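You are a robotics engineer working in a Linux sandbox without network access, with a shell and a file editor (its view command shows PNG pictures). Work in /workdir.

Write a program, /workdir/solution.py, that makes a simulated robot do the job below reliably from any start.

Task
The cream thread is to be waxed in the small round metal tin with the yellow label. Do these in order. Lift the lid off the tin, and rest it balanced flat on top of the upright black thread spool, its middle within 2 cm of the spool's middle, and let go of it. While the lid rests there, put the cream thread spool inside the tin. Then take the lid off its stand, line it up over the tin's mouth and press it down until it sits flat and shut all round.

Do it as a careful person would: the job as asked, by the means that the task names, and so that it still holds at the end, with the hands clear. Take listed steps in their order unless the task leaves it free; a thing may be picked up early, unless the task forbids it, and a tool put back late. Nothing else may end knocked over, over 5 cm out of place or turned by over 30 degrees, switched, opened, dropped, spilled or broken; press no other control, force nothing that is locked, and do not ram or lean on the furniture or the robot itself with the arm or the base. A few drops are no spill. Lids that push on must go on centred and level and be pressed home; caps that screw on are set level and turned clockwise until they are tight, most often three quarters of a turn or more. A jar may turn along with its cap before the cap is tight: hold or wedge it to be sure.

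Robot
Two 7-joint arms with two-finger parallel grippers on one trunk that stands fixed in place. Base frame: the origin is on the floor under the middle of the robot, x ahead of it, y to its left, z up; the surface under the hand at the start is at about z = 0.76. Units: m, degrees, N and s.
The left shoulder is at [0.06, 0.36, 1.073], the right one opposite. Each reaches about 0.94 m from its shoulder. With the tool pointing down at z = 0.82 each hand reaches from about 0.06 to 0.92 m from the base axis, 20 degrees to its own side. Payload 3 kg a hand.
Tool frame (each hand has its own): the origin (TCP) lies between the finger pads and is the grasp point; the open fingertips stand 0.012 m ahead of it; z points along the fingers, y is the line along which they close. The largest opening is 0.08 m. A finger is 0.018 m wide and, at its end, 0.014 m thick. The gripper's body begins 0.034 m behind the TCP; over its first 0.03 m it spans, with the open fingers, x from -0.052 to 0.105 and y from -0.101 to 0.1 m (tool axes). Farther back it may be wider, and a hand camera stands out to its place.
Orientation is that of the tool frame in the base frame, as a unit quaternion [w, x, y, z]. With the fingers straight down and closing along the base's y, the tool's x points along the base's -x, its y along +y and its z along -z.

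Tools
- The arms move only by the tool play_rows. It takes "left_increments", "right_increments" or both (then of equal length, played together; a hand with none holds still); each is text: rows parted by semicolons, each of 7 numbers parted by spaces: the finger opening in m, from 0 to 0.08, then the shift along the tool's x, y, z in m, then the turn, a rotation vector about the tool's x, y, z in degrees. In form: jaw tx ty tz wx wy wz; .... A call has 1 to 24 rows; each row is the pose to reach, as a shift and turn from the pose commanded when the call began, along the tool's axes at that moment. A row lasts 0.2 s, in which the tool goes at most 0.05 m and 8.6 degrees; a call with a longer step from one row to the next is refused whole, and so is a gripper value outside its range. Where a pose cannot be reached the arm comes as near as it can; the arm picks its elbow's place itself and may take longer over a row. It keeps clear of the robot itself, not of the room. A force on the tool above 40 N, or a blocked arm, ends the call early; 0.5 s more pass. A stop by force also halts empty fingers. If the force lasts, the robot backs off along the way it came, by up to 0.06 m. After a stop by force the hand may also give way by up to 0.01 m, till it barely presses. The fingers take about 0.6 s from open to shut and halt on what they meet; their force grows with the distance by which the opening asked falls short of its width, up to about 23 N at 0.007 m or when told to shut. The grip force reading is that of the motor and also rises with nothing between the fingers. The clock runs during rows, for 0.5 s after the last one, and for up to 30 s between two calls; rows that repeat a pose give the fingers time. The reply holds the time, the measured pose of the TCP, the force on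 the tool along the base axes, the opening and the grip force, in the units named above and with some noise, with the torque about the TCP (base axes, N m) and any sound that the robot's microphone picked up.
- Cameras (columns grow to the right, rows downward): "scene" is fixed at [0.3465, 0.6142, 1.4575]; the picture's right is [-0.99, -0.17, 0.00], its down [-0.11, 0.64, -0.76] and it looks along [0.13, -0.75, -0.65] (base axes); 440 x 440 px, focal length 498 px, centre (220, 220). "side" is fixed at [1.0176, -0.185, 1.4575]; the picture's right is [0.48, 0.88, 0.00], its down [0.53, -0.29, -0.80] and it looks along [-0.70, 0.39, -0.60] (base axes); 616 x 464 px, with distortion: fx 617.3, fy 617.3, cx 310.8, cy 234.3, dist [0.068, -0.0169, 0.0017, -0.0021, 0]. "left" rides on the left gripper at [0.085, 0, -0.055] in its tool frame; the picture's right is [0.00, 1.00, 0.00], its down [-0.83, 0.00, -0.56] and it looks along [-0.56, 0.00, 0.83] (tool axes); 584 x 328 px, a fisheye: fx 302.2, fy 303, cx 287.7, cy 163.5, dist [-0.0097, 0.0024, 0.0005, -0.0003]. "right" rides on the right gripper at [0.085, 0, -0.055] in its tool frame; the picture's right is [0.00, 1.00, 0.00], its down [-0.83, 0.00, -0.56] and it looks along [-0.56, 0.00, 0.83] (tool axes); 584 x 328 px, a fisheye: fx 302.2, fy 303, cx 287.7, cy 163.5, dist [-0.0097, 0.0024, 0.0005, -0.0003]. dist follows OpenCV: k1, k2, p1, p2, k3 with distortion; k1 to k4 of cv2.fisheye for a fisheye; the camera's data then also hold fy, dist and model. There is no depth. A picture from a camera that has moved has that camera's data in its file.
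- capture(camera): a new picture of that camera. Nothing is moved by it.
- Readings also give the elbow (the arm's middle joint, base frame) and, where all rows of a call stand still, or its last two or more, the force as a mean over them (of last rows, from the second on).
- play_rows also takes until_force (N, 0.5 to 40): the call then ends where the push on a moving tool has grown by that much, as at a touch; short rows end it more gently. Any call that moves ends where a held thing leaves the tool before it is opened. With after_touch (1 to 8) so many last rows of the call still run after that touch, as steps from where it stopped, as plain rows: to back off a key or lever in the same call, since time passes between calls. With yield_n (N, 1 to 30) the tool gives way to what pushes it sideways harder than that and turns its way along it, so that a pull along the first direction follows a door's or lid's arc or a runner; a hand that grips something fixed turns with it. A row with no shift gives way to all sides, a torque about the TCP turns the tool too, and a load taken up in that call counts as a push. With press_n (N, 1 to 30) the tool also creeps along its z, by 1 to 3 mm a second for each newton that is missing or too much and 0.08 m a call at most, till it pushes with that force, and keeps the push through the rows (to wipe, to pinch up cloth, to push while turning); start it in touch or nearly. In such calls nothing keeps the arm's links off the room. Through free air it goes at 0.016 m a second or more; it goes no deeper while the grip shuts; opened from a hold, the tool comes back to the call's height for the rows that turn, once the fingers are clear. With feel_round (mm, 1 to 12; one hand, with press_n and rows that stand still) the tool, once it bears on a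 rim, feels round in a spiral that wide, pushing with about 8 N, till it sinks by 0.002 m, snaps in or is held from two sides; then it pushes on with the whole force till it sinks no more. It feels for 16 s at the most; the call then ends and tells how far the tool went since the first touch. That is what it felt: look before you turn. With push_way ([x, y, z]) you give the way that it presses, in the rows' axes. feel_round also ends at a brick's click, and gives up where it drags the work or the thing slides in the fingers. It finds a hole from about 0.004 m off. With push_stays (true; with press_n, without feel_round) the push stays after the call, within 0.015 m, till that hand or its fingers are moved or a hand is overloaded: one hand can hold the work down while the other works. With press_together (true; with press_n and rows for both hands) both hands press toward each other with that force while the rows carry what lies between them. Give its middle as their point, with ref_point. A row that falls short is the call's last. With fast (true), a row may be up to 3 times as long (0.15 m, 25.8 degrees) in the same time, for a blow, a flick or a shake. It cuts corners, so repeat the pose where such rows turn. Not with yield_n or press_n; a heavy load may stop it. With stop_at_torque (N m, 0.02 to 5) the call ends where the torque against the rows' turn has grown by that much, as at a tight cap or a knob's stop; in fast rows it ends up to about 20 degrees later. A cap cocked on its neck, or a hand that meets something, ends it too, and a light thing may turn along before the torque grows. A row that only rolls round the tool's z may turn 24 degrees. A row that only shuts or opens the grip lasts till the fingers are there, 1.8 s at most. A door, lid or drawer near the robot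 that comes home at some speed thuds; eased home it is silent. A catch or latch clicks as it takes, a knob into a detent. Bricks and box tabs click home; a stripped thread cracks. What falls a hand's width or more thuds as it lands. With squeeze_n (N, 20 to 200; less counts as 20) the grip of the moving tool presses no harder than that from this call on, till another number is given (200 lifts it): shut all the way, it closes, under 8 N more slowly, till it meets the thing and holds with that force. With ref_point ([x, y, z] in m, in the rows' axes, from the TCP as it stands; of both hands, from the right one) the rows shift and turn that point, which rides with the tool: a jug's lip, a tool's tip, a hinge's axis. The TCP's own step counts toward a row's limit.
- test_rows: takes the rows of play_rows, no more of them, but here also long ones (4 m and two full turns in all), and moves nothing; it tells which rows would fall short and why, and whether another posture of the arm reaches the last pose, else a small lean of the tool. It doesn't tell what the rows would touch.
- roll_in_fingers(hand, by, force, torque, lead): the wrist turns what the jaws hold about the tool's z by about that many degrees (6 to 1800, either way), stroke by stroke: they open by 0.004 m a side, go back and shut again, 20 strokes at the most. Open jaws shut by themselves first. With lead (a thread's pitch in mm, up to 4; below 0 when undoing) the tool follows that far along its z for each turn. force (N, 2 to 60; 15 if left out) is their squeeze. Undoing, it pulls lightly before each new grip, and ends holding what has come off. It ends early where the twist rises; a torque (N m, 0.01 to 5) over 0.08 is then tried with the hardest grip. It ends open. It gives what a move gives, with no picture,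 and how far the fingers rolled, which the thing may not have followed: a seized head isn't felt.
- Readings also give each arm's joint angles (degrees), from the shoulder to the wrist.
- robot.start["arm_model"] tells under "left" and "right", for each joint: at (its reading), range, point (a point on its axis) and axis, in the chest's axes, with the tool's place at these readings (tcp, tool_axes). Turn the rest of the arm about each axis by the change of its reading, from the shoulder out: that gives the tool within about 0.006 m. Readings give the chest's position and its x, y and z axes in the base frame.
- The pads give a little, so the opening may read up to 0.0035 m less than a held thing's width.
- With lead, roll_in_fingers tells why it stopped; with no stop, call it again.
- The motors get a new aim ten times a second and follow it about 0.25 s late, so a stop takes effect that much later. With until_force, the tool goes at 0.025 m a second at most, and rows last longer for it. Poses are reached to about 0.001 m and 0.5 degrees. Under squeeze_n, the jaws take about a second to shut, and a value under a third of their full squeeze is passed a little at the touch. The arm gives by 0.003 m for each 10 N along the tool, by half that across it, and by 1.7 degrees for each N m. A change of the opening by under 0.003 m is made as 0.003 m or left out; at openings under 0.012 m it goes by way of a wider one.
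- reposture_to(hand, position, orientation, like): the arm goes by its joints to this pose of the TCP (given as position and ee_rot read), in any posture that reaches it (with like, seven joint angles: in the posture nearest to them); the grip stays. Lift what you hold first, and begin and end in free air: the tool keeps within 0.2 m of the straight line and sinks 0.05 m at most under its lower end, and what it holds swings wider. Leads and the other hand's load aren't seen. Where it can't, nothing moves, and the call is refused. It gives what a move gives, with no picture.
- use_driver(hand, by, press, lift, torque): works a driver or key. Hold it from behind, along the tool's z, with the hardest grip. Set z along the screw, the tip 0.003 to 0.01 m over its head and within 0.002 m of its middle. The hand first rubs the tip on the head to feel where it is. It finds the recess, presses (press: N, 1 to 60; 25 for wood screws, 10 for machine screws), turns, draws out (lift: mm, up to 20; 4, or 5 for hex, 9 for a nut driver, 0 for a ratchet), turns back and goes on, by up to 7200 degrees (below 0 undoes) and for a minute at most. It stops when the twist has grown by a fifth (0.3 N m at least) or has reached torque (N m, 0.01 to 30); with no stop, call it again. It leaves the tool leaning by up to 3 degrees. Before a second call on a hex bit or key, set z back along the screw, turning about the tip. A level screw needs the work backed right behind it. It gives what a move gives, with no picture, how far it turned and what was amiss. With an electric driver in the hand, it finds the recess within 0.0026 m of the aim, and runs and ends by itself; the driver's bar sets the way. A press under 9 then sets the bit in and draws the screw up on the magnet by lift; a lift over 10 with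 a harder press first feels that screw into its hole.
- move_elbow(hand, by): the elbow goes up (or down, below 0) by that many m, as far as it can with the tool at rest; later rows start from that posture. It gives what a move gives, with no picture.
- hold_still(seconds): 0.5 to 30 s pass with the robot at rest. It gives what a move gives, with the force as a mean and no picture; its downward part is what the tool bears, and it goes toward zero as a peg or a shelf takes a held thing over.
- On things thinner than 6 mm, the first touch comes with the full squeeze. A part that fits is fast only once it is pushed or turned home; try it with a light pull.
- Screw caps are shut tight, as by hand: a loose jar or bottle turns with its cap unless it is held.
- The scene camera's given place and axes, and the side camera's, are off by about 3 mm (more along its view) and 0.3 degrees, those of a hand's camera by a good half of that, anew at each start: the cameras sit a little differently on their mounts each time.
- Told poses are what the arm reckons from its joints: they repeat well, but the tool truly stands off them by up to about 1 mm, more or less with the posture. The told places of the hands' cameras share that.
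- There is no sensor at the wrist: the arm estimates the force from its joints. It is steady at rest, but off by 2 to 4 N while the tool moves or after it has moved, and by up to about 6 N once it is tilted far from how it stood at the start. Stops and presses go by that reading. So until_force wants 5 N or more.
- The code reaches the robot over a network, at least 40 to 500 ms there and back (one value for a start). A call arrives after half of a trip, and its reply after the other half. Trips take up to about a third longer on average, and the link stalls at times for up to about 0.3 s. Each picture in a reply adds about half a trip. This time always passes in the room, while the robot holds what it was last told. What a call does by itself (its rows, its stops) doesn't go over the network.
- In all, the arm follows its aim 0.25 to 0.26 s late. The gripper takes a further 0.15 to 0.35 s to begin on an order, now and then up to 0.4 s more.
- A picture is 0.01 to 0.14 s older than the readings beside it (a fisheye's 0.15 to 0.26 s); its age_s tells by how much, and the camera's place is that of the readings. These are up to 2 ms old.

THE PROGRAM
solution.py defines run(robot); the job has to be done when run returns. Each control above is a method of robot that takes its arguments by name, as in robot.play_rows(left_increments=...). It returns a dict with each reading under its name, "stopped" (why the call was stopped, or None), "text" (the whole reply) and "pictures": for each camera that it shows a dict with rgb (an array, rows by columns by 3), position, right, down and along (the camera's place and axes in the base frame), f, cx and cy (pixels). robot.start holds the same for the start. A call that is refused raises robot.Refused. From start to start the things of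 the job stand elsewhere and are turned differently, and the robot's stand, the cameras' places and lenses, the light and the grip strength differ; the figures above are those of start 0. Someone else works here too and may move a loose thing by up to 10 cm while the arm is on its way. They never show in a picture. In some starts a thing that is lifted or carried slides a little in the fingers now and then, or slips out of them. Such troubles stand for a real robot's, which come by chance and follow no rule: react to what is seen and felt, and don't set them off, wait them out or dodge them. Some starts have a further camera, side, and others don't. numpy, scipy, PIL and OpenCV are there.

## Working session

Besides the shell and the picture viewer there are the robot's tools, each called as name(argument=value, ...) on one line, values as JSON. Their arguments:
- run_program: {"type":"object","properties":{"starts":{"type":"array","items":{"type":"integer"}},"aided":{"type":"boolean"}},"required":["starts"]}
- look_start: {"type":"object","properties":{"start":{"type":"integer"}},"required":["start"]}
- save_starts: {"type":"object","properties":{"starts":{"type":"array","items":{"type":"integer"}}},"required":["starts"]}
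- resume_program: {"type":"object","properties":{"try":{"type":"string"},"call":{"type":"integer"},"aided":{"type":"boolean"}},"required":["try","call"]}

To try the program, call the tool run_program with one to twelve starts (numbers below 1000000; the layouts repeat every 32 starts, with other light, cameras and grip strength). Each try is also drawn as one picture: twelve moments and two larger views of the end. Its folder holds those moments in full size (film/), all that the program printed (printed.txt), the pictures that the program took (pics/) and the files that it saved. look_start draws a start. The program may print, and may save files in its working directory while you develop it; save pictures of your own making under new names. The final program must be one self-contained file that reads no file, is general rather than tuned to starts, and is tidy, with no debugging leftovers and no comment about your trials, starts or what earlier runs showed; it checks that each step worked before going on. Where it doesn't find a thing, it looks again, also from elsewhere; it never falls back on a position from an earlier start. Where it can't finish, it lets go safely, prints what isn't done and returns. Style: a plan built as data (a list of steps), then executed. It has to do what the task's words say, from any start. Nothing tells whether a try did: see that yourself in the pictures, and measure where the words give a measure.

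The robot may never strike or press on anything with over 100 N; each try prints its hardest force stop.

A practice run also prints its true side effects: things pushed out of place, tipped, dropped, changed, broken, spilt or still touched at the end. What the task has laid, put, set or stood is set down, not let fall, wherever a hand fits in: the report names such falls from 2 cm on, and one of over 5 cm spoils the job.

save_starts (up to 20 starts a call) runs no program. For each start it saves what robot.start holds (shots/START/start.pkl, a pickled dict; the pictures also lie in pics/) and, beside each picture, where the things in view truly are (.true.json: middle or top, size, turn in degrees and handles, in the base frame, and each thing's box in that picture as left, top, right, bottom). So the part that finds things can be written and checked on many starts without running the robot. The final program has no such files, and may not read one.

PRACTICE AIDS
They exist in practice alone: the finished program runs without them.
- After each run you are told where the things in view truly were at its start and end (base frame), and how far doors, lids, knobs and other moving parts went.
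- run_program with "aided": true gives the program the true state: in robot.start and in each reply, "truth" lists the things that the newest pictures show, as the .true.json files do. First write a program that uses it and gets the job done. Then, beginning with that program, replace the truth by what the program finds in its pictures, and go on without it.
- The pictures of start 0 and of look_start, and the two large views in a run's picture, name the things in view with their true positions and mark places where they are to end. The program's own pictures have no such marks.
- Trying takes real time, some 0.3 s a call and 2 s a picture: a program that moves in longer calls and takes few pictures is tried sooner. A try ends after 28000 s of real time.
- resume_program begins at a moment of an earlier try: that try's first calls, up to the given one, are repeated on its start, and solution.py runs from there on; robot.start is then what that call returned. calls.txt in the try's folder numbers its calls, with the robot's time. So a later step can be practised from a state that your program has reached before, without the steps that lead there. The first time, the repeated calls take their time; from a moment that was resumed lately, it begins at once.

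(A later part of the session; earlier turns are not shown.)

```bash
cd /workdir && cat src/e_job.py
```

```text
# ---------------------------------------------------------------- the job

class Job:
    """What is known of the things, and the steps that work on them."""

    def __init__(self, robot):
        self.link = Link(robot)
        self.hands = [Hand(self.link, name) for name in HANDS]
        self.places = {}                # the middle of each thing's top, by name
        self.table = TABLE
        self.spool_axis = 0.0           # the heading of the cream spool, if it lies on its side
        self.lid_normal = UP            # the way that the lid's top faces
        self.gauger = None              # the hand that felt the height of the shut lid

    @property
    def lid_fast(self):
        """The lid pops as it leaves its seat and snaps as it takes again."""
        return self.link.sounds[-1:] != ['pop']

    @property
    def lid_stand(self):
        """The name of what the lid lies flat on, if that is the tin or the black spool."""
        for name, radius in (('tin', TIN_R), ('black', SPOOL_R)):
            if name in self.places and self.lid_normal[2] > 0.9:
                offset = self.places['lid'] - self.places[name]
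                if np.hypot(*offset[:2]) < radius and abs(offset[2] - 0.004) < 0.012:
                    return name
        return None

    # ------------------------------------------------------------ looking

    def observe(self, hand):
        """Takes a picture with the hand's camera and notes the things that stand in it."""
        view = hand.look()
        seen = find_things(view, self.table, self.lid_fast)
        if hand.load:
            seen.pop(hand.load.name, None)
        for name, other in itertools.permutations(SPOOLS, 2):     # a half-hidden spool may look like another
            if name in seen and other in self.places and distance(seen[name], self.places[other]) < SPOOL_R:
                del seen[name]
        if 'lid' in seen:
            self.lid_normal = UP
            if seen['lid'][2] > self.table + TIN_H:
                seen['tin'] = at(seen['lid'], self.table + TIN_H)
        self.places.update(seen)
        if hand.load is None:
            self.note_fallen(view, 'lid' in seen)
        elif hand.load.name == 'lid':
            self.follow_lid(hand, view)

    def note_fallen(self, view, dot_seen):
        """Looks for the cream spool and the lid as they may lie after a fall, unless they are known to stand."""
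        spool = 'cream' not in self.places and find_lying_spool(view, self.table)
        if spool:
            self.places['cream'], self.spool_axis = spool[0] + SPOOL_R * UP, spool[1]
        if not self.lid_fast and ('lid' not in self.places or dot_seen and self.lid_stand is None):
            leaning = (find_leaning_lid(view, self.table, self.places[name]) for name in SPOOLS if name in self.places)
            lid = next(filter(None, leaning), None) or find_fallen_lid(view, self.table)
            if lid and (not dot_seen or tilt(lid[1]) > ASKEW):
                self.places['lid'], self.lid_normal = lid

    def follow_lid(self, hand, view):
        """Notes where the lid sits in the fingers, if the view shows it."""
        tcp = hand.read('position')
        top = tcp + hand.rot @ hand.load.offset
        dot = find_dot(view, top[2])
        if dot is not None and np.linalg.norm(dot - top) < 0.02:
            hand.load = hand.load._replace(offset=hand.rot.T @ (dot - tcp))

    def outlooks(self):
        """Poses for a search: above where the hands are, then along lanes over the whole bench."""
        for hand in self.hands:
            if hand.aim and not hand.parked:
                yield [(hand, at(hand.position + back * hand.rot[:, 0], SWEEP_Z), hand.rot) for back in (0.0, 0.12)]
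        for lane, hand in itertools.product(SWEEP_LANES, self.hands):
            yield [(hand, np.array([x, hand.side * lane, SWEEP_Z]), orientation(0, lean)) for x, lean in SWEEP_STATIONS]

    def look_for(self, *names):
        """Searches with the hand cameras till the named things are seen. Returns those that are not."""
        for outlooks in self.outlooks():
            if all(name in self.places for name in names):
                break
            for hand, position, rot in outlooks:
                q = hand.arm.posture(position, rot)
                if q is not None:
                    self.take_turn(hand).travel(position, rot, q, jaw=0.0)
                    self.observe(hand)
        return [name for name in names if name not in self.places]

    def search(self, *names):
        missing = self.look_for(*names)
        if missing:
            raise Setback(f'not found: {", ".join(missing)}')

    def sight(self, hand, name, within=0.02):
        """Where the thing is now; it is a setback if it is not about where it was."""
        before, home = self.places.pop(name), hand.position
        self.observe(hand)
        for aside in (0.02, -0.02):
            if name not in self.places:
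                hand.go_near(home + aside * hand.rot[:, 1] + 0.02 * UP)
                self.observe(hand)
                hand.go_near(home)
        if name not in self.places:
            raise Setback(f'the {name} is no longer where it was')
        if np.linalg.norm(self.places[name] - before) > within:
            raise Setback(f'the {name} has moved')
        return self.places[name]

    def calibrate(self, hand, name):
        """Measures how the camera sits on the hand, from several views of one thing."""
        rot, place, sightings = hand.rot, self.places[name], []
        for roll, above, angle in ((0, 0.01, 46), (-40, 0.04, 40), (-40, 0.09, 22), (40, 0.09, 22), (40, 0.02, 44)):
            turned = rot @ Rotation.from_euler('z', roll, degrees=True).as_matrix()
            position = look_pose(place, turned, self.carry_height(turned) + above, angle)
            if hand.arm.leads_to(position, turned, hand.joints):
                hand.go(position, turned)
                view = hand.look()
                point = find_things(view, self.table, self.lid_fast).get(name)
                if point is not None and np.linalg.norm(point - place) < 0.008:
                    sightings.append((view, point))
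        hand.go(at(place, max(hand.position[2], self.carry_height(rot) + 0.02)), rot)
        if len(sightings) >= 3:
            hand.mount = fit_mount(sightings)

    # ------------------------------------------------------------ choosing how to reach

    def room(self, position, rot, jaw, ignoring):
        """How far the hand in this pose keeps from the things, and its body from the bench."""
        radii = {'tin': TIN_R, 'lid': LID_R}
        obstacles = [Cylinder(place[:2], radii.get(name, SPOOL_R), place[2])
                     for name, place in self.places.items() if name not in ignoring]
        points = hand_points(position, rot, jaw)
        return min(clearance(points, obstacles), points[:len(HAND_BODY), 2].min() - self.table)

    def carry_height(self, rot):
        """The TCP's height at which the whole hand passes over the tin."""
        return self.table + SHUT_H + 0.014 - hand_points(np.zeros(3), rot, OPEN)[:, 2].min()

    def stance(self, hand, lean, stop, before):
        """The best orientation for a grip at this stop; it follows on from the stance before, if there is one."""
        options = []
        for azimuth in range(-170, 181, 10):
            rot = orientation(azimuth, lean)
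            position = pinch_pose(stop.xy, stop.tip_z, rot)
            room = self.room(position, rot, stop.jaw, stop.ignoring)
            turn = 0 if before is None else angle_between(before.rot, rot)
            if room > 0.003 and turn < 100 and skew(azimuth, stop.headings) < 35:
                cost = (1500 * max(0.0, 0.015 - room) + 0.08 * abs(azimuth) + 0.03 * turn + hand.doubt(position, rot)
                        + 0.04 * skew(azimuth, stop.headings) ** 2)
                options.append((cost, position, rot))
        for cost, position, rot in sorted(options, key=lambda option: option[0]):
            q = hand.arm.posture(position, rot) if before is None else hand.arm.solve(position, rot, before.q)
            if q is None or hand.arm.slack(q) < 8:
                continue
            over = [look_pose(at(stop.xy, stop.tip_z), rot, height, 22) for height in (stop.tip_z + 0.08, TRAVEL_Z)]
            if all(hand.arm.solve(place, rot, q) is not None for place in (*over, at(position, stop.tip_z + 0.1))):
                return Stance(cost + hand.arm.strain(q), lean, rot, q)
        return None

    def reach(self, *stops, hands=None, favourite=None):
        """The hand and its stance at each stop, with one lean for all so that a carried thing stays level."""
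        options = []
        for lean, hand in itertools.product(LEANS, hands or self.hands):
            if any(cost < LEANS[lean] for cost, _, _ in options):
                break
            stances = []
            for stop in stops:
                stances.append(self.stance(hand, lean, stop, stances[-1] if stances else None))
                if stances[-1] is None:
                    break
            else:
                cost = np.mean([stance.cost for stance in stances]) + LEANS[lean] + 4 * (hand.mount is None)
                options.append((cost + 30 * (favourite not in (None, hand)), hand, stances))
        if not options:
            raise Setback('neither hand can reach there')
        return min(options, key=lambda option: option[0])[1:]

    def take_turn(self, hand):
        """Parks the other hand, so that this one has the bench to itself."""
        for other in self.hands:
            if other is not hand:
                other.park()
        return hand

    def approach(self, hand, stance, name, jaw):
        """Comes over a thing, looking from high up and again from close by. Returns its place."""
        self.take_turn(hand).travel(look_pose(self.places[name], stance.rot, TRAVEL_Z, 22), stance.rot, stance.q, jaw)
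        place = self.sight(hand, name, 0.03)
        if hand.mount is None and self.gauger:
            self.calibrate(hand, name)
        angle = np.clip(22 - stance.lean, 16, 38) if name == 'lid' and not self.lid_stand else 38
        hand.go_near(look_pose(place, stance.rot, max(self.carry_height(stance.rot), place[2] + 0.06), angle))
        return self.sight(hand, name)

    def descend(self, hand, stop, above):
        """Brings the fingertips straight down to this far above the stop, if there is still room for the hand."""
        goal = pinch_pose(stop.xy, stop.tip_z, hand.rot)
        if self.room(goal, hand.rot, stop.jaw, stop.ignoring) < 0.001:
            raise Setback('something has come in the way')
        hand.go(at(goal, hand.position[2]))
        hand.way_out = (above + 0.03) * UP
        hand.go(goal + above * UP, pace=0.005, until_force=10)

    def pick_up(self, hand, name, height):
        """Lifts the thing that the fingers have closed on."""
        offset = hand.rot.T @ (self.places.pop(name) - hand.read('position')) * [1, 0, 1]
        hand.load, hand.way_out = Load(name, hand.gap, hand.position, height, hand.rot, offset), np.zeros(3)
        hand.go(at(hand.position, height))

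    # ------------------------------------------------------------ opening the tin

    def top_stop(self):
        return Stop(self.places['lid'], self.table + SHUT_H, 0.0, ('lid', 'tin'))

    def over_lid(self):
        """Brings a hand with shut fingers over the lid, the one that gauged it if that can be."""
        self.search('lid', 'tin')
        hand, (stance,) = self.reach(self.top_stop(), favourite=self.gauger)
        return hand, self.approach(hand, stance, 'lid', 0.0)

    def gauge_tin(self):
        """Feels the height of the shut lid: the measure for all grips, and for the lid when it is back."""
        self.search('lid', 'tin', 'black', 'cream')
        hand, _ = self.over_lid()
        self.descend(hand, self.top_stop(), 0.015)
        height = hand.touch(0.03)
        hand.let_go()
        if height is None:
            raise Setback('the fingers did not meet the lid')
        self.table, self.gauger = height - SHUT_H, hand

    def hold_poses(self, azimuth):
        """The poses of the hand that holds the tin from one side and of the one that pinches its lid."""
        tin, pull_rot = self.places['tin'], orientation(azimuth + 180, 42)
        return ((at(tin - 0.008 * heading(azimuth), self.table + 0.061), orientation(azimuth, 63, camera_ahead=True)),
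                (pinch_pose(tin, self.table + TIN_H, pull_rot), pull_rot))

    def hold_room(self, azimuth):
        (hold, hold_rot), pull = self.hold_poses(azimuth)
        way_in = [(hold - back * heading(azimuth), hold_rot) for back in (0.0, 0.025, 0.05)]
        return min(self.room(*pose, OPEN, ('tin', 'lid')) for pose in (*way_in, pull))

    def hold_plan(self):
        """Which hand holds the tin, toward which azimuth, and the postures of both arms."""
        options = []
        for (holder, puller), azimuth in itertools.product((self.hands, self.hands[::-1]), range(-135, 136, 15)):
            room, (hold, pull) = self.hold_room(azimuth), self.hold_poses(azimuth)
            back = 0.045 * heading(azimuth)
            hold_q = holder.folded_arm.posture(*hold, at(hold[0] - back, TRAVEL_Z)) if room > 0.003 else None
            pull_q = puller.folded_arm.posture(*pull, at(pull[0] + back, TRAVEL_Z)) if hold_q is not None else None
            if pull_q is None:
                continue
            holding, pulling = holder.arm.balls(hold_q), puller.arm.balls(pull_q)
            space = min(between(holding, pulling), between(holding, puller.arm.balls(puller.parking[2])) - 0.05,
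                        *(clearance(centres, [POLE], radii) for centres, radii in (holding, pulling)))
            if space > 0.02:
                cost = (holder.arm.strain(hold_q) + puller.arm.strain(pull_q)
                        + holder.doubt(*hold) + puller.doubt(*pull) + 30 * max(0.0, 0.2 - heading(azimuth)[0])
                        + 300 * max(0.0, 0.08 - space) + 1500 * max(0.0, 0.012 - room))
                options.append((cost, holder, puller, azimuth, hold_q, pull_q))
        if not options:
            raise Setback('there is no room to hold the tin')
        return min(options, key=lambda option: option[0])[1:]

    def loosen_lid(self):
        """One hand holds the tin down while the other pulls the lid out of its seat and leaves it lying on it."""
        _, lid = self.over_lid()
        holder, puller, azimuth, hold_q, pull_q = self.hold_plan()
        (hold, hold_rot), (_, pull_rot) = self.hold_poses(azimuth)
        toward = heading(azimuth)

        self.take_turn(holder).travel(at(hold - 0.05 * toward, TRAVEL_Z + 0.01), hold_rot, hold_q, OPEN)
        self.sight(holder, 'lid')
        holder.go(hold - 0.05 * toward + 0.05 * UP)
        self.sight(holder, 'lid', 0.012)
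        if self.hold_room(azimuth) < 0:
            raise Setback('something has come in the way')
        holder.go(hold - 0.045 * toward, until_force=10)
< truncated lines 282-291 >
...o(over + 0.045 * (toward + UP))
        puller.go(over + 0.015 * (toward + UP))
        puller.go(over)
        self.pull_lid(puller, lid)
        for hand in (puller, holder):
            hand.let_go()
            hand.park()
        if self.lid_fast:
            raise Setback('the lid did not come loose')

    def pull_lid(self, hand, lid):
        """Feels for the lid's top, pinches its rim and pulls till it pops."""
        top = hand.touch(0.014)
        if top is None:
            raise Setback('the fingers did not meet the lid')
        hand.go(hand.position + 0.005 * UP)
        hand.set_jaw(OPEN)
        seat = pinch_pose(lid, top - 0.0038, hand.rot)
        hand.land(seat)
        hand.set_jaw(0.0, squeeze_n=200)
        for lift in (0.007, 0.015):
            if self.lid_fast and hand.gap > 0.06:
                hand.move(seat + lift * UP, pace=0.0015, dwell=2)
        if hand.gap > 0.06:
            hand.move(seat + 0.004 * UP, pace=0.004)
        hand.set_jaw(OPEN)
        hand.go(hand.position + 0.012 * UP)

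    # ------------------------------------------------------------ moving the lid

    def lid_stop(self, stand):
        """Where the fingertips are when they hold the lid on the tin or on the black spool."""
        height = {'tin': LOOSE_H - 0.005, 'black': SPOOL_H + LID_H - LID_GRIP}[stand]
        return Stop(self.places[stand], self.table + height, OPEN, ('lid', stand))

    def outlook(self, hand, name, rot):
        """The TCP's place from which the camera sees the thing while the lid hangs beside it, over the bench."""
        over = look_pose(self.places[name], rot, self.carry_height(rot) + 0.01, 26)
        aside = {'tin': 0.072, 'black': 0.05}[name] * rot[:, 1]
        return min(over - aside, over + aside,
                   key=lambda place: (hand.arm.posture(place, rot) is None, distance(place, hand.position)))

    def taking_stop(self):
        """Where the fingertips are when they grip the lid as it lies now; a leaning lid is taken where it is level."""
        lid, normal = self.places['lid'], self.lid_normal
        if self.lid_stand:
            return self.lid_stop(self.lid_stand)._replace(xy=lid)
        uphill = bearing(-normal * normal[2])
        headings = () if tilt(normal) <= ASKEW else (uphill,) if tilt(normal) > 35 else (uphill, uphill + 180)
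        return Stop(lid, max(self.table, lid[2] - LID_GRIP), OPEN, ('lid',), headings)

    def grip_lid(self, hand, stance):
        """Closes the fingers on the lid's rim."""
        normal = self.lid_normal
        lid = self.approach(hand, stance, 'lid', OPEN)
        if normal @ self.lid_normal < 0.9 or (tilt(normal) > ASKEW) != (tilt(self.lid_normal) > ASKEW):
            raise Setback('the lid lies another way than it seemed')
        stop = self.taking_stop()
        tip_z = stop.tip_z
        self.descend(hand, stop, 0.012)
        if not self.lid_stand and not stop.headings:
            tip_z = (hand.touch(0.018) or tip_z) + 0.0003
        for higher in (0.0, 0.0008, 0.0016):
            hand.land(pinch_pose(lid, tip_z + higher, hand.rot))
            if hand.set_jaw(0.0, squeeze_n=20) < 0.0703 or self.lid_stand != 'tin':
                break
            hand.set_jaw(OPEN)
        if not 0.064 < hand.gap < 0.0706:
            raise Setback('the lid is not in the grip')

    def take_lid(self, target):
        """Lifts the lid from where it lies. Returns the hand and its stance for the target."""
        on_tin = self.lid_stand == 'tin'
        if on_tin and self.lid_fast:
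            self.loosen_lid()
        hand, (taking, laying) = self.reach(self.taking_stop(), self.lid_stop(target))
        self.grip_lid(hand, taking)
        self.pick_up(hand, 'lid', self.carry_height(hand.rot))
        if on_tin:
            hand.go_near(self.outlook(hand, 'tin', hand.rot))
            self.sight(hand, 'tin', np.inf)     # it must not have come up with the lid
        return hand, laying

    def level_lid(self):
        """Finds the lid and its stands. If it has fallen against something, draws it away so that it lies flat."""
        self.search('lid', 'tin', 'black')
        if tilt(self.lid_normal) <= ASKEW:
            return
        hand, (stance,) = self.reach(self.taking_stop())
        self.grip_lid(hand, stance)
        lid, normal = self.places.pop('lid'), self.lid_normal
        away = (0.02 + 2 * LID_R * (1 - abs(normal[2]))) * heading(bearing(normal * normal[2]))
        hand.go(hand.position + 0.002 * UP)
        hand.go(hand.position + away, pace=0.005, until_force=10)
        hand.let_go()
        hand.go_near(look_pose(lid + away, hand.rot, TRAVEL_Z, 22))
        self.observe(hand)
        self.search('lid')
        if tilt(self.lid_normal) > ASKEW:
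            raise Setback('the lid still lies askew')

    def passing_plan(self):
        """The hand that takes the upturned lid and the one that lays it on the tin, each with its stance."""
        options = []
        for giver, taker in (self.hands, self.hands[::-1]):
            with contextlib.suppress(Setback):
                _, (taking,) = self.reach(self.taking_stop(), hands=[giver])
                _, (laying,) = self.reach(self.lid_stop('tin'), hands=[taker])
                cost = taking.cost + laying.cost + 2 * LEANS[taking.lean] + LEANS[laying.lean]
                options.append((cost, giver, taking, taker, laying))
        if not options:
            raise Setback('the hands cannot pass the lid on to the tin')
        return min(options, key=lambda option: option[0])[1:]

    def turn_lid(self):
        """Passes the upturned lid from hand to hand. Returns the one that has it then, and its stance for the tin."""
        giver, taking, taker, laying = self.passing_plan()
        self.grip_lid(giver, taking)
        self.pick_up(giver, 'lid', self.carry_height(giver.rot))
        giver.travel(*giver.meeting_pose(taking.lean, LID_H), 0.0)
        position, rot, q = taker.meeting_pose(laying.lean, LID_GRIP)
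        back = np.array([0.0, 0.08 * taker.side, 0.0])
        taker.travel(position + back, rot, q, OPEN)
        taker.way_out = back
        giver.go()
        taker.go(position, pace=0.01, until_force=10)
        if not 0.064 < taker.set_jaw(0.0, squeeze_n=20) < 0.0706:
            raise Setback('the lid is not in the grip of the other hand')
        stop = self.lid_stop('tin')
        origin = pinch_pose(stop.xy, self.table + TIN_H + 0.002, laying.rot)
        offset = laying.rot.T @ (at(stop.xy, LID_GRIP) - pinch_pose(stop.xy, 0.0, laying.rot))
        taker.load = Load('lid', taker.gap, origin, self.carry_height(laying.rot), laying.rot, offset)
        taker.way_out, giver.way_out, giver.load = np.zeros(3), -back, None
        giver.let_go()
        giver.park()
        taker.travel(at(self.outlook(taker, 'tin', laying.rot), TRAVEL_Z), laying.rot, laying.q, 0.0)
        self.lid_normal = UP
        return taker, laying

    def rest_lid(self):
        """Lays the lid flat on the black spool."""
        self.level_lid()
        if self.lid_normal[2] < 0:
            self.lay_lid()
        hand, laying = self.take_lid('black')
        hand.go_near(self.outlook(hand, 'black', laying.rot), laying.rot)
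        top = self.sight(hand, 'black', 0.03) + LID_H * UP
        rest = top - hand.rot @ hand.load.offset
        hand.go(at(rest, self.carry_height(hand.rot)))
        hand.go(rest + 0.008 * UP, pace=0.005, until_force=10)
        touched = hand.touch(0.014)
        hand.check_hold()
        if touched is None:
            raise Setback('the lid did not come down on the black spool')
        hand.load, hand.way_out = None, 0.03 * UP
        hand.go(hand.position + 0.001 * UP)
        hand.let_go()
        self.places['lid'] = top
        hand.go_near(look_pose(top, hand.rot, self.carry_height(hand.rot) + 0.02, 38))
        self.sight(hand, 'lid', 0.009)

    def lay_lid(self):
        """Lays the lid on the tin's mouth, centred and without pressing it."""
        self.level_lid()
        hand, laying = self.take_lid('tin') if self.lid_normal[2] > 0 else self.turn_lid()
        outlook = self.outlook(hand, 'tin', laying.rot)
        hand.go_near(outlook, laying.rot)
        top = at(self.sight(hand, 'tin', 0.03), self.table + LOOSE_H)
        rest = top + 0.002 * UP - hand.rot @ hand.load.offset
        rest[2] += max(0.0, self.table + TIN_H + 0.002 - tip_height(rest, hand.rot))
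        hand.go(at(rest, self.carry_height(hand.rot)))
        hand.land(rest, sideways=0.0007)
        hand.load, hand.way_out = None, 0.02 * UP
        hand.let_go()
        self.places['lid'] = top
        hand.go_near(outlook)
        if distance(self.sight(hand, 'lid'), top) > 0.0022:
            raise Setback('the lid lies off centre')

    def press_lid(self):
        """Drives the lid home with a firm push in its middle, and feels that it sits as low as it did all round."""
        hand, lid = self.over_lid()
        if self.lid_stand != 'tin':
            raise Setback('the lid is not on the tin', back_to=Job.lay_lid)
        shut = self.table + SHUT_H
        give = 0.003 + 0.018 * distance(lid, hand.arm.base) ** 2     # the arm is softer the farther it reaches
        self.descend(hand, self.top_stop(), 0.012)
        for depth in (give, 1.5 * give):
            if not self.lid_fast:
                hand.move(pinch_pose(lid, shut - depth, hand.rot), pace=(0.012 + depth) / 2, dwell=3)
                hand.go(pinch_pose(lid, shut + 0.012, hand.rot), dwell=2)
        if not self.lid_fast:
            raise Setback('the lid did not snap shut', back_to=Job.lay_lid)
        heights = []
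        for azimuth in (0, 120, 240):
            hand.go(pinch_pose(lid + 0.02 * heading(azimuth), shut + 0.005, hand.rot))
            heights.append(hand.touch(0.009))
            hand.go(at(hand.position, hand.position[2] + 0.006))
        if None in heights or max(heights) > shut + 0.0008:
            raise Setback('the lid has caught without going home', back_to=Job.lay_lid)

    # ------------------------------------------------------------ the cream spool

    def mouth_stop(self):
        return Stop(self.places['tin'], self.table + TIN_H - MOUTH_DEPTH, 0.031, ('tin',))

    def spool_stop(self):
        """Where the fingertips are when they hold the cream spool: by its top, or across it if it lies."""
        spool = self.places['cream']
        if spool[2] > self.table + 0.035:
            return Stop(spool, spool[2] - 0.009, 0.052, ('cream',))
        return Stop(spool, self.table + 0.009, 0.052, ('cream',), (self.spool_axis, self.spool_axis + 180))

    def lower_spool(self):
        """Takes the cream spool, lowers it as far into the tin as the fingers go, and frees it there."""
        hand, (taking, lowering) = self.reach(self.spool_stop(), self.mouth_stop())
        self.approach(hand, taking, 'cream', 0.052)
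        stop = self.spool_stop()
        if skew(bearing(hand.rot[:, 0]), stop.headings) > 40:
            raise Setback('the cream spool lies another way than it seemed')
        self.descend(hand, stop, 0.0)
        if not 0.012 < hand.set_jaw(0.0, squeeze_n=20) < 0.031:
            raise Setback('the cream spool is not in the grip')
        height = hand.position[2] + TIN_H + 0.015
        self.pick_up(hand, 'cream', height)
        hand.go_near(look_pose(self.places['tin'], lowering.rot, height, 27), lowering.rot)
        self.sight(hand, 'tin', 0.03)
        self.descend(hand, self.mouth_stop(), MOUTH_DEPTH + 0.002)
        hand.move(hand.position - (MOUTH_DEPTH + 0.002) * UP, pace=0.003, until_force=7)
        hand.check_hold()
        if tip_height(hand.position, hand.rot) > self.table + TIN_H - 0.003:
            raise Setback('the cream spool does not go into the tin')
        hand.set_jaw(0.031)
        if hand.set_jaw(0.0) > 0.005:
            hand.set_jaw(0.034)
            hand.go(hand.position + 0.012 * UP, pace=0.004)
            if hand.set_jaw(0.0) > 0.005:
                raise Setback('the cream spool has stayed between the fingers')
        hand.load = None
        self.leave_tin(hand)

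    def feel_for_spool(self):
        """Feels whether the cream spool, which is nowhere to be seen, lies under the wax already."""
        hand, (stance,) = self.reach(self.mouth_stop())
        self.approach(hand, stance, 'tin', 0.0)
        self.descend(hand, self.mouth_stop(), MOUTH_DEPTH)
        felt = hand.touch(TIN_H - 0.021)
        self.leave_tin(hand)
        if felt is None:
            raise Setback('the cream spool is neither on the bench nor in the tin')

    def leave_tin(self, hand):
        hand.way_out = np.zeros(3)
        hand.go(at(hand.position, self.carry_height(hand.rot)), pace=0.02)

    def load_tin(self):
        """Puts the cream spool in the open tin while the lid rests on the black spool."""
        self.search('tin', 'black', 'lid')
        if self.lid_stand != 'black':
            raise Setback('the lid is not on the black spool', back_to=Job.rest_lid)
        if self.look_for('cream'):
            self.feel_for_spool()
        else:
            self.lower_spool()

    # ------------------------------------------------------------ ending

    def let_go(self):
        for hand in sorted(self.hands, key=lambda hand: (hand.load is not None, -hand.position[2])):
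            with contextlib.suppress(Setback):
                (self.take_turn(hand) if hand.load else hand).let_go()

    def recover(self):
        """After a setback: lets go safely, and takes against the poses that led to it."""
        for hand in self.hands:
            if hand.aim and not hand.parked:
                hand.doubts.append(hand.aim)
        self.let_go()

    def clear_hands(self):
        self.let_go()
        for hand in sorted(self.hands, key=lambda hand: -hand.position[2]):
            hand.park()


Step = namedtuple('Step', 'name action')

PLAN = [
    Step('find and gauge the tin', Job.gauge_tin),
    Step('pull the lid loose', Job.loosen_lid),
    Step('rest the lid on the black spool', Job.rest_lid),
    Step('put the cream spool in the tin', Job.load_tin),
    Step('lay the lid on the tin', Job.lay_lid),
    Step('press the lid shut', Job.press_lid),
    Step('take the hands away', Job.clear_hands),
]
TRIES = 8


def run(robot):
    job, setbacks, index = Job(robot), Counter(), 0
    while index < len(PLAN):
        step = PLAN[index]
        try:
            step.action(job)
            print(f'done: {step.name}')
            index += 1
        except Setback as setback:
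            print(f'{step.name}: {setback}')
            job.recover()
            setbacks[step] += 1
            index = [planned.action for planned in PLAN].index(setback.back_to or step.action)
            if setbacks[step] >= TRIES:
                print('not done: ' + '; '.join(planned.name for planned in PLAN[index:]))
                with contextlib.suppress(Setback):
                    job.clear_hands()
                return
```

```bash
cd /workdir && cp -r src src_046 && cat src/a_head.py src/b_arm.py
```

```text
"""Wax the cream thread: lid onto the black spool, cream spool into the tin, lid pressed back on."""
import contextlib
import itertools
import re
from collections import Counter, namedtuple

import cv2
import numpy as np
from scipy.optimize import least_squares
from scipy.spatial.transform import Rotation

# Sizes of the things, in m.
TABLE = 0.76
TIN_R, TIN_H = 0.036, 0.071
LIP_R, LIP_Z, RIM_R, RIM_Z = 0.0293, -0.0018, 0.0368, 0.0016     # the mouth's inner and outer edge, from the tin's top
LID_R, LID_H, DOT_R = 0.0355, 0.0035, 0.0111
FACE_R = 0.0328         # the lid's grey face; the rim beyond it mirrors the bench
SPOOL_R, SPOOL_H = 0.014, 0.043
SPOOLS = ('black', 'cream', 'brown')
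SHUT_H, LOOSE_H = 0.0754, 0.0766     # the lid's top over the bench, pressed home and merely laid on
LID_GRIP = 0.0075       # how far the fingertips reach under the top of the lid that they carry
MOUTH_DEPTH = 0.0165    # how far the fingers go into the tin with the spool between them
BENCH = ((0.1, 1.05), (-0.55, 0.6))

# Sizes of the gripper, in m.
OPEN, TIP, FINGER_HALF = 0.08, 0.012, 0.009
HANDS = ('left', 'right')
CAMERA = np.array([0.085, 0.0, -0.055])
ASKEW = 12          # degrees of tilt, beyond which the lid leans on something
MOST_SLANT = 63     # degrees from straight down, beyond which a sighting is too rough
MOST_BENT = (161, 171)      # degrees of the elbow before the wrist nears the upper arm: hand pointing down, and aside
TRAVEL_Z = 0.95
PARKED = np.array([0.38, 0.54, 1.08])
MEETING = np.array([0.5, 0.0, 1.0])     # where the hands face each other to pass the lid
# The fingers' leans from straight down, each with its cost. They give more reach or room; below 0 the camera rises.
LEANS = {0: 0, 14: 14, 25: 25, 34: 34, -14: 55, -25: 60, -34: 70}
UP = np.array([0.0, 0.0, 1.0])

# The hand cameras sweep the bench along these lanes (y), stopping at these stations (x, lean).
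SWEEP_LANES, SWEEP_STATIONS, SWEEP_Z = (0.06, 0.3), ((0.3, -15), (0.46, -8), (0.62, 5)), 1.0

Cylinder = namedtuple('Cylinder', 'xy radius top')
Stop = namedtuple('Stop', 'xy tip_z jaw ignoring headings', defaults=[()])
Stance = namedtuple('Stance', 'cost lean rot q')
Load = namedtuple('Load', 'name width origin height rot offset')
POLE = Cylinder(np.zeros(2), 0.035, 2.0)


class Setback(Exception):
    """A step did not work as it should have; `back_to` is an earlier step that has to be done again."""

    def __init__(self, message, back_to=None):
        super().__init__(message)
        self.back_to = back_to


def at(xy, z):
    return np.array([xy[0], xy[1], z])


def heading(degrees):
    return np.array([np.cos(np.radians(degrees)), np.sin(np.radians(degrees)), 0.0])


def bearing(vector):
    return np.degrees(np.arctan2(vector[1], vector[0]))


def skew(azimuth, headings):
    """The angle from an azimuth to the nearest of the headings that are wanted, if any are."""
    return min((abs((azimuth - wanted + 180) % 360 - 180) for wanted in headings), default=0.0)


def distance(a, b):
    return float(np.hypot(a[0] - b[0], a[1] - b[1]))


def angle_between(rot, other):
    return np.degrees(Rotation.from_matrix(rot.T @ other).magnitude())


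def tilt(normal):
    """How far a disc with this normal is from lying flat, either way up."""
    return np.degrees(np.arccos(min(1.0, abs(normal[2]))))


def orientation(azimuth, lean=0.0, camera_ahead=False):
    """Fingers leaning from straight down toward the azimuth; the camera trails unless it is put ahead."""
    turn = Rotation.from_euler('ZY', [azimuth, -lean], degrees=True).as_matrix()
    return turn @ np.diag([1.0, -1.0, -1.0] if camera_ahead else [-1.0, 1.0, -1.0])


def pinch_pose(xy, tip_z, rot):
    """The TCP's place that puts the lowest pads over xy and the fingers' lowest edge at tip_z."""
    slope = rot[2, 0]
    pad = rot @ [-np.clip(slope / 0.17, -1, 1) * 0.0055, 0.0, 0.0085]
    return at(np.asarray(xy)[:2] - pad[:2], tip_z - TIP * rot[2, 2] + FINGER_HALF * abs(slope))


def look_pose(target, rot, height, angle):
    """The TCP's place at this height from which the camera sees the target `angle` degrees off the fingers."""
    angle = min(np.radians(angle), np.radians(MOST_SLANT - 10) + np.arcsin(rot[2, 0]))
    ray = rot @ [-np.sin(angle), 0.0, np.cos(angle)]
    offset = rot @ CAMERA
    return target - ray * (height + offset[2] - target[2]) / -ray[2] - offset


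def tip_height(position, rot):
    return position[2] + TIP * rot[2, 2] - FINGER_HALF * abs(rot[2, 0])


# ---------------------------------------------------------------- arm geometry

def box_points(*spans):
    axes = [np.linspace(low, high, 2 + int((high - low) / 0.012)) for low, high in spans]
    return np.array(list(itertools.product(*axes)))


HAND_BODY = np.vstack([box_points((-0.032, 0.032), (-0.1, 0.1), (-0.1, -0.036)),
                       box_points((-0.052, -0.032), (-0.02, 0.02), (-0.075, -0.036)),
                       box_points((0.032, 0.105), (-0.016, 0.016), (-0.08, -0.04))])


def hand_points(position, rot, jaw):
    """Points that outline the gripper with its fingers and camera."""
    fingers = [(x, side * (jaw / 2 + share * thick), z) for side in (-1, 1) for share in (0, 0.5, 1)
               for x in (-FINGER_HALF, FINGER_HALF)
               for z, thick in ((TIP, 0.014), (0.0, 0.016), (-0.012, 0.021), (-0.024, 0.026))]
    return position + np.vstack([HAND_BODY, fingers]) @ rot.T


def clearance(points, cylinders, radii=0.0):
    """The least distance from the points (or balls) to upright cylinders; below zero if they overlap."""
    least = 1.0
    for xy, radius, top in cylinders:
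        beside = np.hypot(*(points[:, :2] - xy).T) - radius
        above = points[:, 2] - top
        gap = np.where((beside > 0) & (above > 0), np.hypot(beside, above), np.maximum(beside, above))
        least = min(least, float(np.min(gap - radii)))
    return least


class Arm:
    """Kinematics and rough shape of one arm, from the robot's own model."""

    EASY = np.radians([0, 0, 0, 115, 0, 60, -45])
    STARTS = ((0, 0, 0), (0, -60, -70), (0, 60, 70), (0, -60, 70), (0, 60, -70), (60, 40, 0), (-60, -40, 0))

    def __init__(self, start, name, most_bent):
        model, chest = start['arm_model'][name], np.array(start['chest position'])
        self.zero, self.limits = np.radians(model['at']), np.radians(model['range'])
        self.limits[3, 1] = min(self.limits[3, 1], np.radians(most_bent))
        self.points, self.tcp = np.array(model['point']) + chest, np.array(model['tcp']) + chest
        self.axes = np.array(model['axis']) / np.linalg.norm(model['axis'], axis=1)[:, None]
        self.rot = Rotation.from_matrix(np.array(model['tool_axes']).T).as_matrix()
        self.base = self.points[0]

    def forward(self, q):
        rot, shift, points, axes = np.eye(3), np.zeros(3), [], []
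        turns = Rotation.from_rotvec(self.axes * (q - self.zero)[:, None]).as_matrix()
        for point, axis, turn in zip(self.points, self.axes, turns):
            points.append(rot @ point + shift)
            axes.append(rot @ axis)
            shift, rot = shift + rot @ (point - turn @ point), rot @ turn
        return rot @ self.tcp + shift, rot @ self.rot, np.array(points), np.array(axes)

    def solve(self, position, rot, q):
        """Joint angles near q that give the pose, or None."""
        middle, half = self.limits.mean(1), np.diff(self.limits).ravel() / 2
        for k in range(40):
            tcp, now, points, axes = self.forward(q)
            error = np.r_[position - tcp, 0.3 * Rotation.from_matrix(rot @ now.T).as_rotvec()]
            if k > 8 and np.linalg.norm(error) < 3e-4:
                return q
            jacobian = np.vstack([np.cross(axes, tcp - points).T, 0.3 * axes.T])
            inverse = jacobian.T @ np.linalg.inv(jacobian @ jacobian.T + 1e-4 * np.eye(6))
            ease = -0.3 * ((q - middle) / half) ** 5 * (k < 30)
            step = inverse @ error + (np.eye(7) - inverse @ jacobian) @ ease
            q = np.clip(q + step * min(1.0, 0.5 / (np.abs(step).max() + 1e-9)), *self.limits.T)
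        return None

    def slack(self, q):
        """Degrees to the nearest joint limit; a nearly straight elbow counts as a limit."""
        return np.degrees(min(np.min(q - self.limits[:, 0]), np.min(self.limits[:, 1] - q), q[3] - 0.6))

    def strain(self, q):
        return 0.03 * np.degrees(np.abs(q - self.EASY)[[0, 1, 2, 4, 6]]).sum() + max(0.0, 25 - self.slack(q))

    def sound(self, q):
        """Whether a posture keeps off the joint limits and the robot's pole, with the elbow up."""
        centres, radii = self.balls(q)
        return self.slack(q) > 5 and self.forward(q)[2][3, 2] > 1.05 and clearance(centres, [POLE], radii) > 0

    def leads_to(self, position, rot, q):
        """Whether the arm gets from this posture to the pose without coming to a joint's limit."""
        q = self.solve(position, rot, q)
        return q is not None and self.slack(q) > 3

    def posture(self, position, rot, *way_in):
        """The easiest sound posture for the pose from which the places on the way in are reached too; or None."""
        wrist = position - 0.207 * rot[:, 2] - self.base
        if np.linalg.norm(wrist) > 0.81:
            return None
        turn = self.axes[0, 2] * bearing(wrist)
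        seeds = [self.EASY + np.radians([turn - elbow, -abs(elbow) / 2, elbow, 0, swing, 0, roll])
                 for elbow, swing, roll in self.STARTS]
        found = [self.solve(position, rot, seed) for seed in seeds]
        found = sorted((q for q in found if q is not None and self.sound(q)), key=self.strain)
        return next((q for q in found if all(self.leads_to(place, rot, q) for place in way_in)), None)

    def balls(self, q):
        """Centres and radii of balls that cover the arm from the shoulder to the gripper's flange."""
        tcp, rot, points, axes = self.forward(q)
        shoulder, elbow, wrist, plate = points[1], points[3], points[4], points[4] + 0.08 * axes[5]
        links = [(shoulder, elbow, 0.09), (elbow, wrist, 0.075), ((elbow + wrist) / 2 + 0.06 * axes[5], plate, 0.055),
                 (tcp - 0.13 * rot[:, 2], tcp - 0.25 * rot[:, 2], 0.055)]
        centres = np.vstack([np.linspace(a, b, 6) for a, b, _ in links])
        return centres, np.repeat([radius for _, _, radius in links], 6)


def between(balls, others):
    gaps = np.linalg.norm(balls[0][:, None] - others[0][None], axis=2)
    return float(np.min(gaps - balls[1][:, None] - others[1][None]))
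```

```bash
cd /workdir && cat src/c_hand.py src/d0_view.py; sed -n 276,296p src/e_job.py
```

```text
# ---------------------------------------------------------------- moving

class Link:
    """Passes calls to the robot and keeps its newest readings and the sounds that it has heard."""

    def __init__(self, robot):
        self.robot, self.readings, self.sounds = robot, dict(robot.start), []

    def call(self, control, **arguments):
        try:
            reply = getattr(self.robot, control)(**arguments)
        except self.robot.Refused as refusal:
            raise Setback(f'{control} was refused: {refusal}')
        self.readings.update(reply)
        for line in re.findall(r'heard.*', reply['text']):
            self.sounds += re.findall(r'pop|snap', line)
        return reply


class Hand:
    """One arm with its gripper. It keeps the commanded pose, since rows are counted from there."""

    def __init__(self, link, name):
        self.link, self.name = link, name
        self.arm, self.folded_arm = (Arm(link.robot.start, name, most_bent) for most_bent in MOST_BENT)
        self.side = 1 if name == 'left' else -1
        position, rot = PARKED * [1, self.side, 1], orientation(0)
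        self.parking = position, rot, self.arm.posture(position, rot)
        self.jaw, self.parked = OPEN, False
        self.load = None                # what the fingers carry
        self.way_out = np.zeros(3)      # the shift that frees the fingers from a tight place
        self.aim = None                 # the pose to which it last travelled
        self.doubts = []                # such poses from which something has gone wrong
        self.mount = None               # correction of the camera's place, once it is measured
        self.adopt_pose()

    def read(self, key):
        return np.array(self.link.readings[f'{self.name}_{key}'])

    @property
    def gap(self):
        return float(self.read('finger_gap'))

    @property
    def joints(self):
        return np.radians(self.read('joint angles'))

    def doubt(self, position, rot):
        """A cost for poses like those from which something has gone wrong."""
        return sum(8 * max(0.0, 1 - angle_between(rot, doubted) / 45)
                   for place, doubted in self.doubts if distance(place, position) < 0.12)

    def meeting_pose(self, lean, depth):
        """The pose and posture that face the other hand, with the fingers this deep over an upright lid's rim."""
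        facing = Rotation.from_euler('x', -90 * self.side, degrees=True).as_matrix()
        rot = orientation(135 - 90 * self.side, lean)
        position = MEETING + facing @ pinch_pose(np.zeros(2), LID_H / 2 - depth, rot)
        q = self.arm.posture(position, facing @ rot)
        if q is None:
            raise Setback(f'the {self.name} hand cannot face the other')
        return position, facing @ rot, q

    def adopt_pose(self):
        self.position = self.read('position')
        self.rot = Rotation.from_quat(np.roll(self.read('ee_rot'), -1)).as_matrix()

    def move(self, position=None, rot=None, jaw=None, pace=0.04, dwell=0, **options):
        """Goes straight to a pose, at most `pace` a row. Returns why it stopped early, or None."""
        position = self.position if position is None else np.asarray(position, float)
        rot = self.rot if rot is None else rot
        self.jaw, self.parked = self.jaw if jaw is None else jaw, False
        while True:
            shift = self.rot.T @ (position - self.position)
            turn = Rotation.from_matrix(self.rot.T @ rot).as_rotvec(degrees=True)
            count = int(np.ceil(max(1, np.linalg.norm(shift) / pace - 1e-6, np.linalg.norm(turn) / 8)))
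            shares = np.minimum(np.arange(1, count + dwell + 1) / count, 1)[:24]
            rows = '; '.join(' '.join(f'{v:.5f}' for v in (self.jaw, *(s * shift), *(s * turn))) for s in shares)
            stopped = self.link.call('play_rows', **{f'{self.name}_increments': rows}, **options)['stopped']
            if stopped:
                self.adopt_pose()
                return stopped
            self.position = self.position + self.rot @ (shares[-1] * shift)
            self.rot = self.rot @ Rotation.from_rotvec(shares[-1] * turn, degrees=True).as_matrix()
            if shares[-1] == 1:
                return None

    def go(self, position=None, rot=None, slack=0.006, **options):
        """A move that has to arrive, to within the slack."""
        stopped = self.move(position, rot, **options)
        self.check_hold()
        if stopped:
            raise Setback(f'the {self.name} hand was stopped: {stopped}')
        miss = np.linalg.norm(self.read('position') - self.position)
        if miss > 0.006:
            self.adopt_pose()
        if miss > slack:
            raise Setback(f'the {self.name} hand fell short of its place')

    def go_near(self, position, rot=None):
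        """A move to a place to look from, which need not be met exactly."""
        self.go(position, rot, slack=0.05)

    def check_hold(self):
        if self.load and self.gap < self.load.width - 0.0045:
            raise Setback(f'the {self.load.name} has slipped out of the fingers')

    def rise(self, height):
        if self.position[2] < height - 0.002:
            self.go(at(self.position, height), slack=0.04)

    def land(self, position, sideways=0.0015):
        """Comes down on a place from just above, and anew while the arm settles too far off it."""
        allowance = np.zeros(3)
        for _ in range(5):
            self.go(position + allowance + 0.004 * UP, pace=0.02)
            most = np.maximum(0.001, np.abs(self.read('position') - self.position))     # what it misses by in free air
            self.go(position + allowance)
            miss = self.read('position') - position
            if abs(miss[2]) < 0.00035 and np.hypot(*miss[:2]) < sideways:
                return
            allowance = np.clip(allowance - 0.6 * miss, -most, most)

    def touch(self, depth):
        """Feels down by at most `depth`. Returns the fingertips' height at a touch that is felt twice, or None."""
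        floor, felt = self.position - depth * UP, np.inf
        while self.move(floor, pace=0.002, until_force=5):
            height = tip_height(self.position, self.rot)
            if height > felt - 0.0005:
                return felt
            felt = height
        return None

    def set_jaw(self, jaw, **options):
        self.move(jaw=jaw, dwell=3, **options)
        return self.gap

    def swing(self, position, rot, q):
        """Goes by the joints to a pose in free air."""
        self.parked = False
        quaternion = np.roll(Rotation.from_matrix(rot).as_quat(), 1)
        stopped = self.link.call('reposture_to', hand=self.name, position=position.tolist(),
                                 orientation=quaternion.tolist(), like=np.degrees(q).tolist())['stopped']
        self.adopt_pose()
        if stopped or np.linalg.norm(self.position - position) > 0.01:
            raise Setback(f'the {self.name} arm did not get there: {stopped}')

    def park(self):
        if not self.parked:
            self.rise(TRAVEL_Z)
            self.swing(*self.parking)
            self.parked = True

    def travel(self, position, rot, q, jaw):
        """Goes to a pose in free air with a posture like q, by way of the parking place if it must."""
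        self.aim = position, rot
        self.rise(TRAVEL_Z)
        near = self.arm.solve(position, rot, q)
        q = q if near is None else near
        try:
            self.swing(position, rot, q)
        except Setback:
            self.park()
            self.swing(position, rot, q)
        self.go(position, rot, jaw=jaw, dwell=3 * (jaw != self.jaw))

    def let_go(self):
        """Puts back what the fingers carry, opens them and draws them out."""
        load, self.load = self.load, None
        if load:
            self.link.call('hold_still', seconds=2)     # time for the fingers to shut, if they have lost it
        if load and self.gap > load.width - 0.01:
            if self.rot[2, 2] > load.rot[2, 2] + 0.3:
                self.swing(at(load.origin, TRAVEL_Z), load.rot, self.joints)
            if distance(self.position, load.origin) > 0.01:
                self.move(at(self.position, max(self.position[2], load.height)))
                self.move(at(load.origin, self.position[2]), load.rot)
            self.move(at(self.position, min(self.position[2], load.origin[2] + 0.012)), pace=0.02)
            self.touch(max(0.0, self.position[2] - load.origin[2] - 0.001))
        if self.jaw == 0 and self.gap > 0.01:
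            self.set_jaw(min(OPEN, self.gap + 0.012))
        if self.way_out.any():
            self.move(self.position + self.way_out, pace=0.02)
            self.way_out = np.zeros(3)

    def look(self):
        """A view from the hand's camera, once the arm has settled."""
        self.link.call('hold_still', seconds=0.5)
        self.check_hold()
        return View(self.link.call('capture', camera=self.name)['pictures'][self.name], self.mount)


# ---------------------------------------------------------------- seeing

# Tones are weights on the logarithms of red, green and blue; their differences hold in any light.
WARMTH, YELLOW, LIGHT = np.array([[1, 0, -1], [-1, 2, -1], [1 / 3, 1 / 3, 1 / 3]], np.float32)
SPOKES = np.array([heading(degrees) for degrees in range(0, 360, 6)])
GRID = 0.0015
MOUNT_DOUBT = np.repeat([0.002, 0.003], 3)


class View:
    """A picture from a hand camera, with the geometry to read it in the base frame."""

    def __init__(self, picture, mount):
        self.image = cv2.GaussianBlur(np.float32(picture['rgb']), (0, 0), 0.6) + 3
        self.wood = np.log(np.median(self.image.reshape(-1, 3), axis=0))
        self.focal, self.middle = np.array([picture['f'], picture['fy']]), np.array([picture['cx'], picture['cy']])
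        self.dist = picture['dist']
        self.told = np.array(picture['position']), np.array([picture[key] for key in ('right', 'down', 'along')]).T
        self.remount(np.zeros(6) if mount is None else mount)

    def remount(self, mount):
        """Corrects the told place of the camera by a shift and a turn, both in its own axes."""
        position, axes = self.told
        self.position, self.axes = position + axes @ mount[:3], axes @ Rotation.from_rotvec(mount[3:]).as_matrix()

    def project(self, points):
        local = (points - self.position) @ self.axes
        off_axis = np.hypot(local[..., 0], local[..., 1]) + 1e-9
        angle = np.arctan2(off_axis, local[..., 2])
        bent = angle * np.polyval([*self.dist[::-1], 1], angle ** 2)
        return local[..., :2] * (bent / off_axis)[..., None] * self.focal + self.middle

    def on_level(self, points, z):
        """Where the lines of sight through the points meet the level z."""
        sights = points - self.position
        return self.position + sights * (z - self.position[2]) / sights[..., 2:]

    def slant(self, point):
        """The angle of the line of sight to the point from straight down."""
        return np.degrees(np.arctan2(distance(point, self.position), self.position[2] - point[2]))

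    def blur(self, point):
        """How far an edge that is seen at this point may be off."""
        return 0.0003 + 0.003 * np.linalg.norm(point - self.position)

    def shows(self, points, above_fingers=False):
        height, width = self.image.shape[:2]
        last_row = self.middle[1] + 0.27 * self.focal[1] if above_fingers else height - 1
        pixels = self.project(points)
        return np.all((pixels >= 0) & (pixels <= [width - 1, last_row]), axis=-1)

    def colours(self, points):
        """The logarithms of the colours seen toward a table of points; the wood's outside the picture."""
        pixels = np.float32(self.project(points))
        return np.log(cv2.remap(self.image, pixels, None, cv2.INTER_LINEAR, borderValue=np.exp(self.wood).tolist()))

    def colour(self, points):
        return np.median(self.colours(points).reshape(-1, 3), axis=0)

    def chart(self, z):
        """The bench at the level z as if seen from straight above: a grid of points and their colours."""
        reach = np.clip(2 * (self.position[2] - z), 0.16, 0.5)
        spans = [np.arange(max(low, middle - reach), min(high, middle + reach), GRID)
                 for (low, high), middle in zip(BENCH, self.position)]
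        points = np.stack(np.meshgrid(*spans, [z], indexing='ij'), axis=-1)[:, :, 0]
        return points, self.colours(points)

    def edge(self, centre, radius, reach, tone, step):
        """A point on each spoke of a round edge near this radius, and whether the tone falls by `step` there."""
        width, pitch = 8, max(0.0002, 0.0008 * np.linalg.norm(centre - self.position))
        count = int(reach / pitch) + width
        points = ring(centre, radius - count * pitch, radius + count * pitch, 2 * count + 1)
        kernel = np.sign(np.arange(width, -width - 1, -1))[None] * np.hanning(2 * width + 3)[1:-1]
        colours, kernel = self.colours(points), 2 * kernel / np.abs(kernel).sum()
        fall = cv2.filter2D(colours @ tone, -1, kernel)[:, width:-width]
        change = np.linalg.norm(cv2.filter2D(np.exp(colours), -1, kernel), axis=2)[:, width:-width]
        strongest = np.argmax(change * (fall > 0.6 * fall.max(1, keepdims=True)), axis=1)
        found = points[np.arange(len(points)), strongest + width]
        return found, (fall.max(1) > step) & self.shows(found)
        self.sight(holder, 'lid')
        holder.go(hold - 0.05 * toward + 0.05 * UP)
        self.sight(holder, 'lid', 0.012)
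        if self.hold_room(azimuth) < 0:
            raise Setback('something has come in the way')
        holder.go(hold - 0.045 * toward, until_force=10)
        self.sight(holder, 'lid', 0.012)
        holder.way_out = -0.05 * toward
        holder.go(hold, pace=0.005, until_force=10)
        if not 0.068 < holder.set_jaw(0.0, squeeze_n=200) < 0.075:
            raise Setback('the tin is not in the grip')

        over = pinch_pose(lid, self.table + SHUT_H + 0.008, pull_rot)
        puller.travel(at(over + 0.045 * toward, TRAVEL_Z + 0.01), pull_rot, pull_q, 0.045)
        puller.way_out = 0.045 * (toward + UP)
        puller.go(over + 0.045 * (toward + UP))
        puller.go(over + 0.015 * (toward + UP))
        puller.go(over)
        self.pull_lid(puller, lid)
        for hand in (puller, holder):
            hand.let_go()
```

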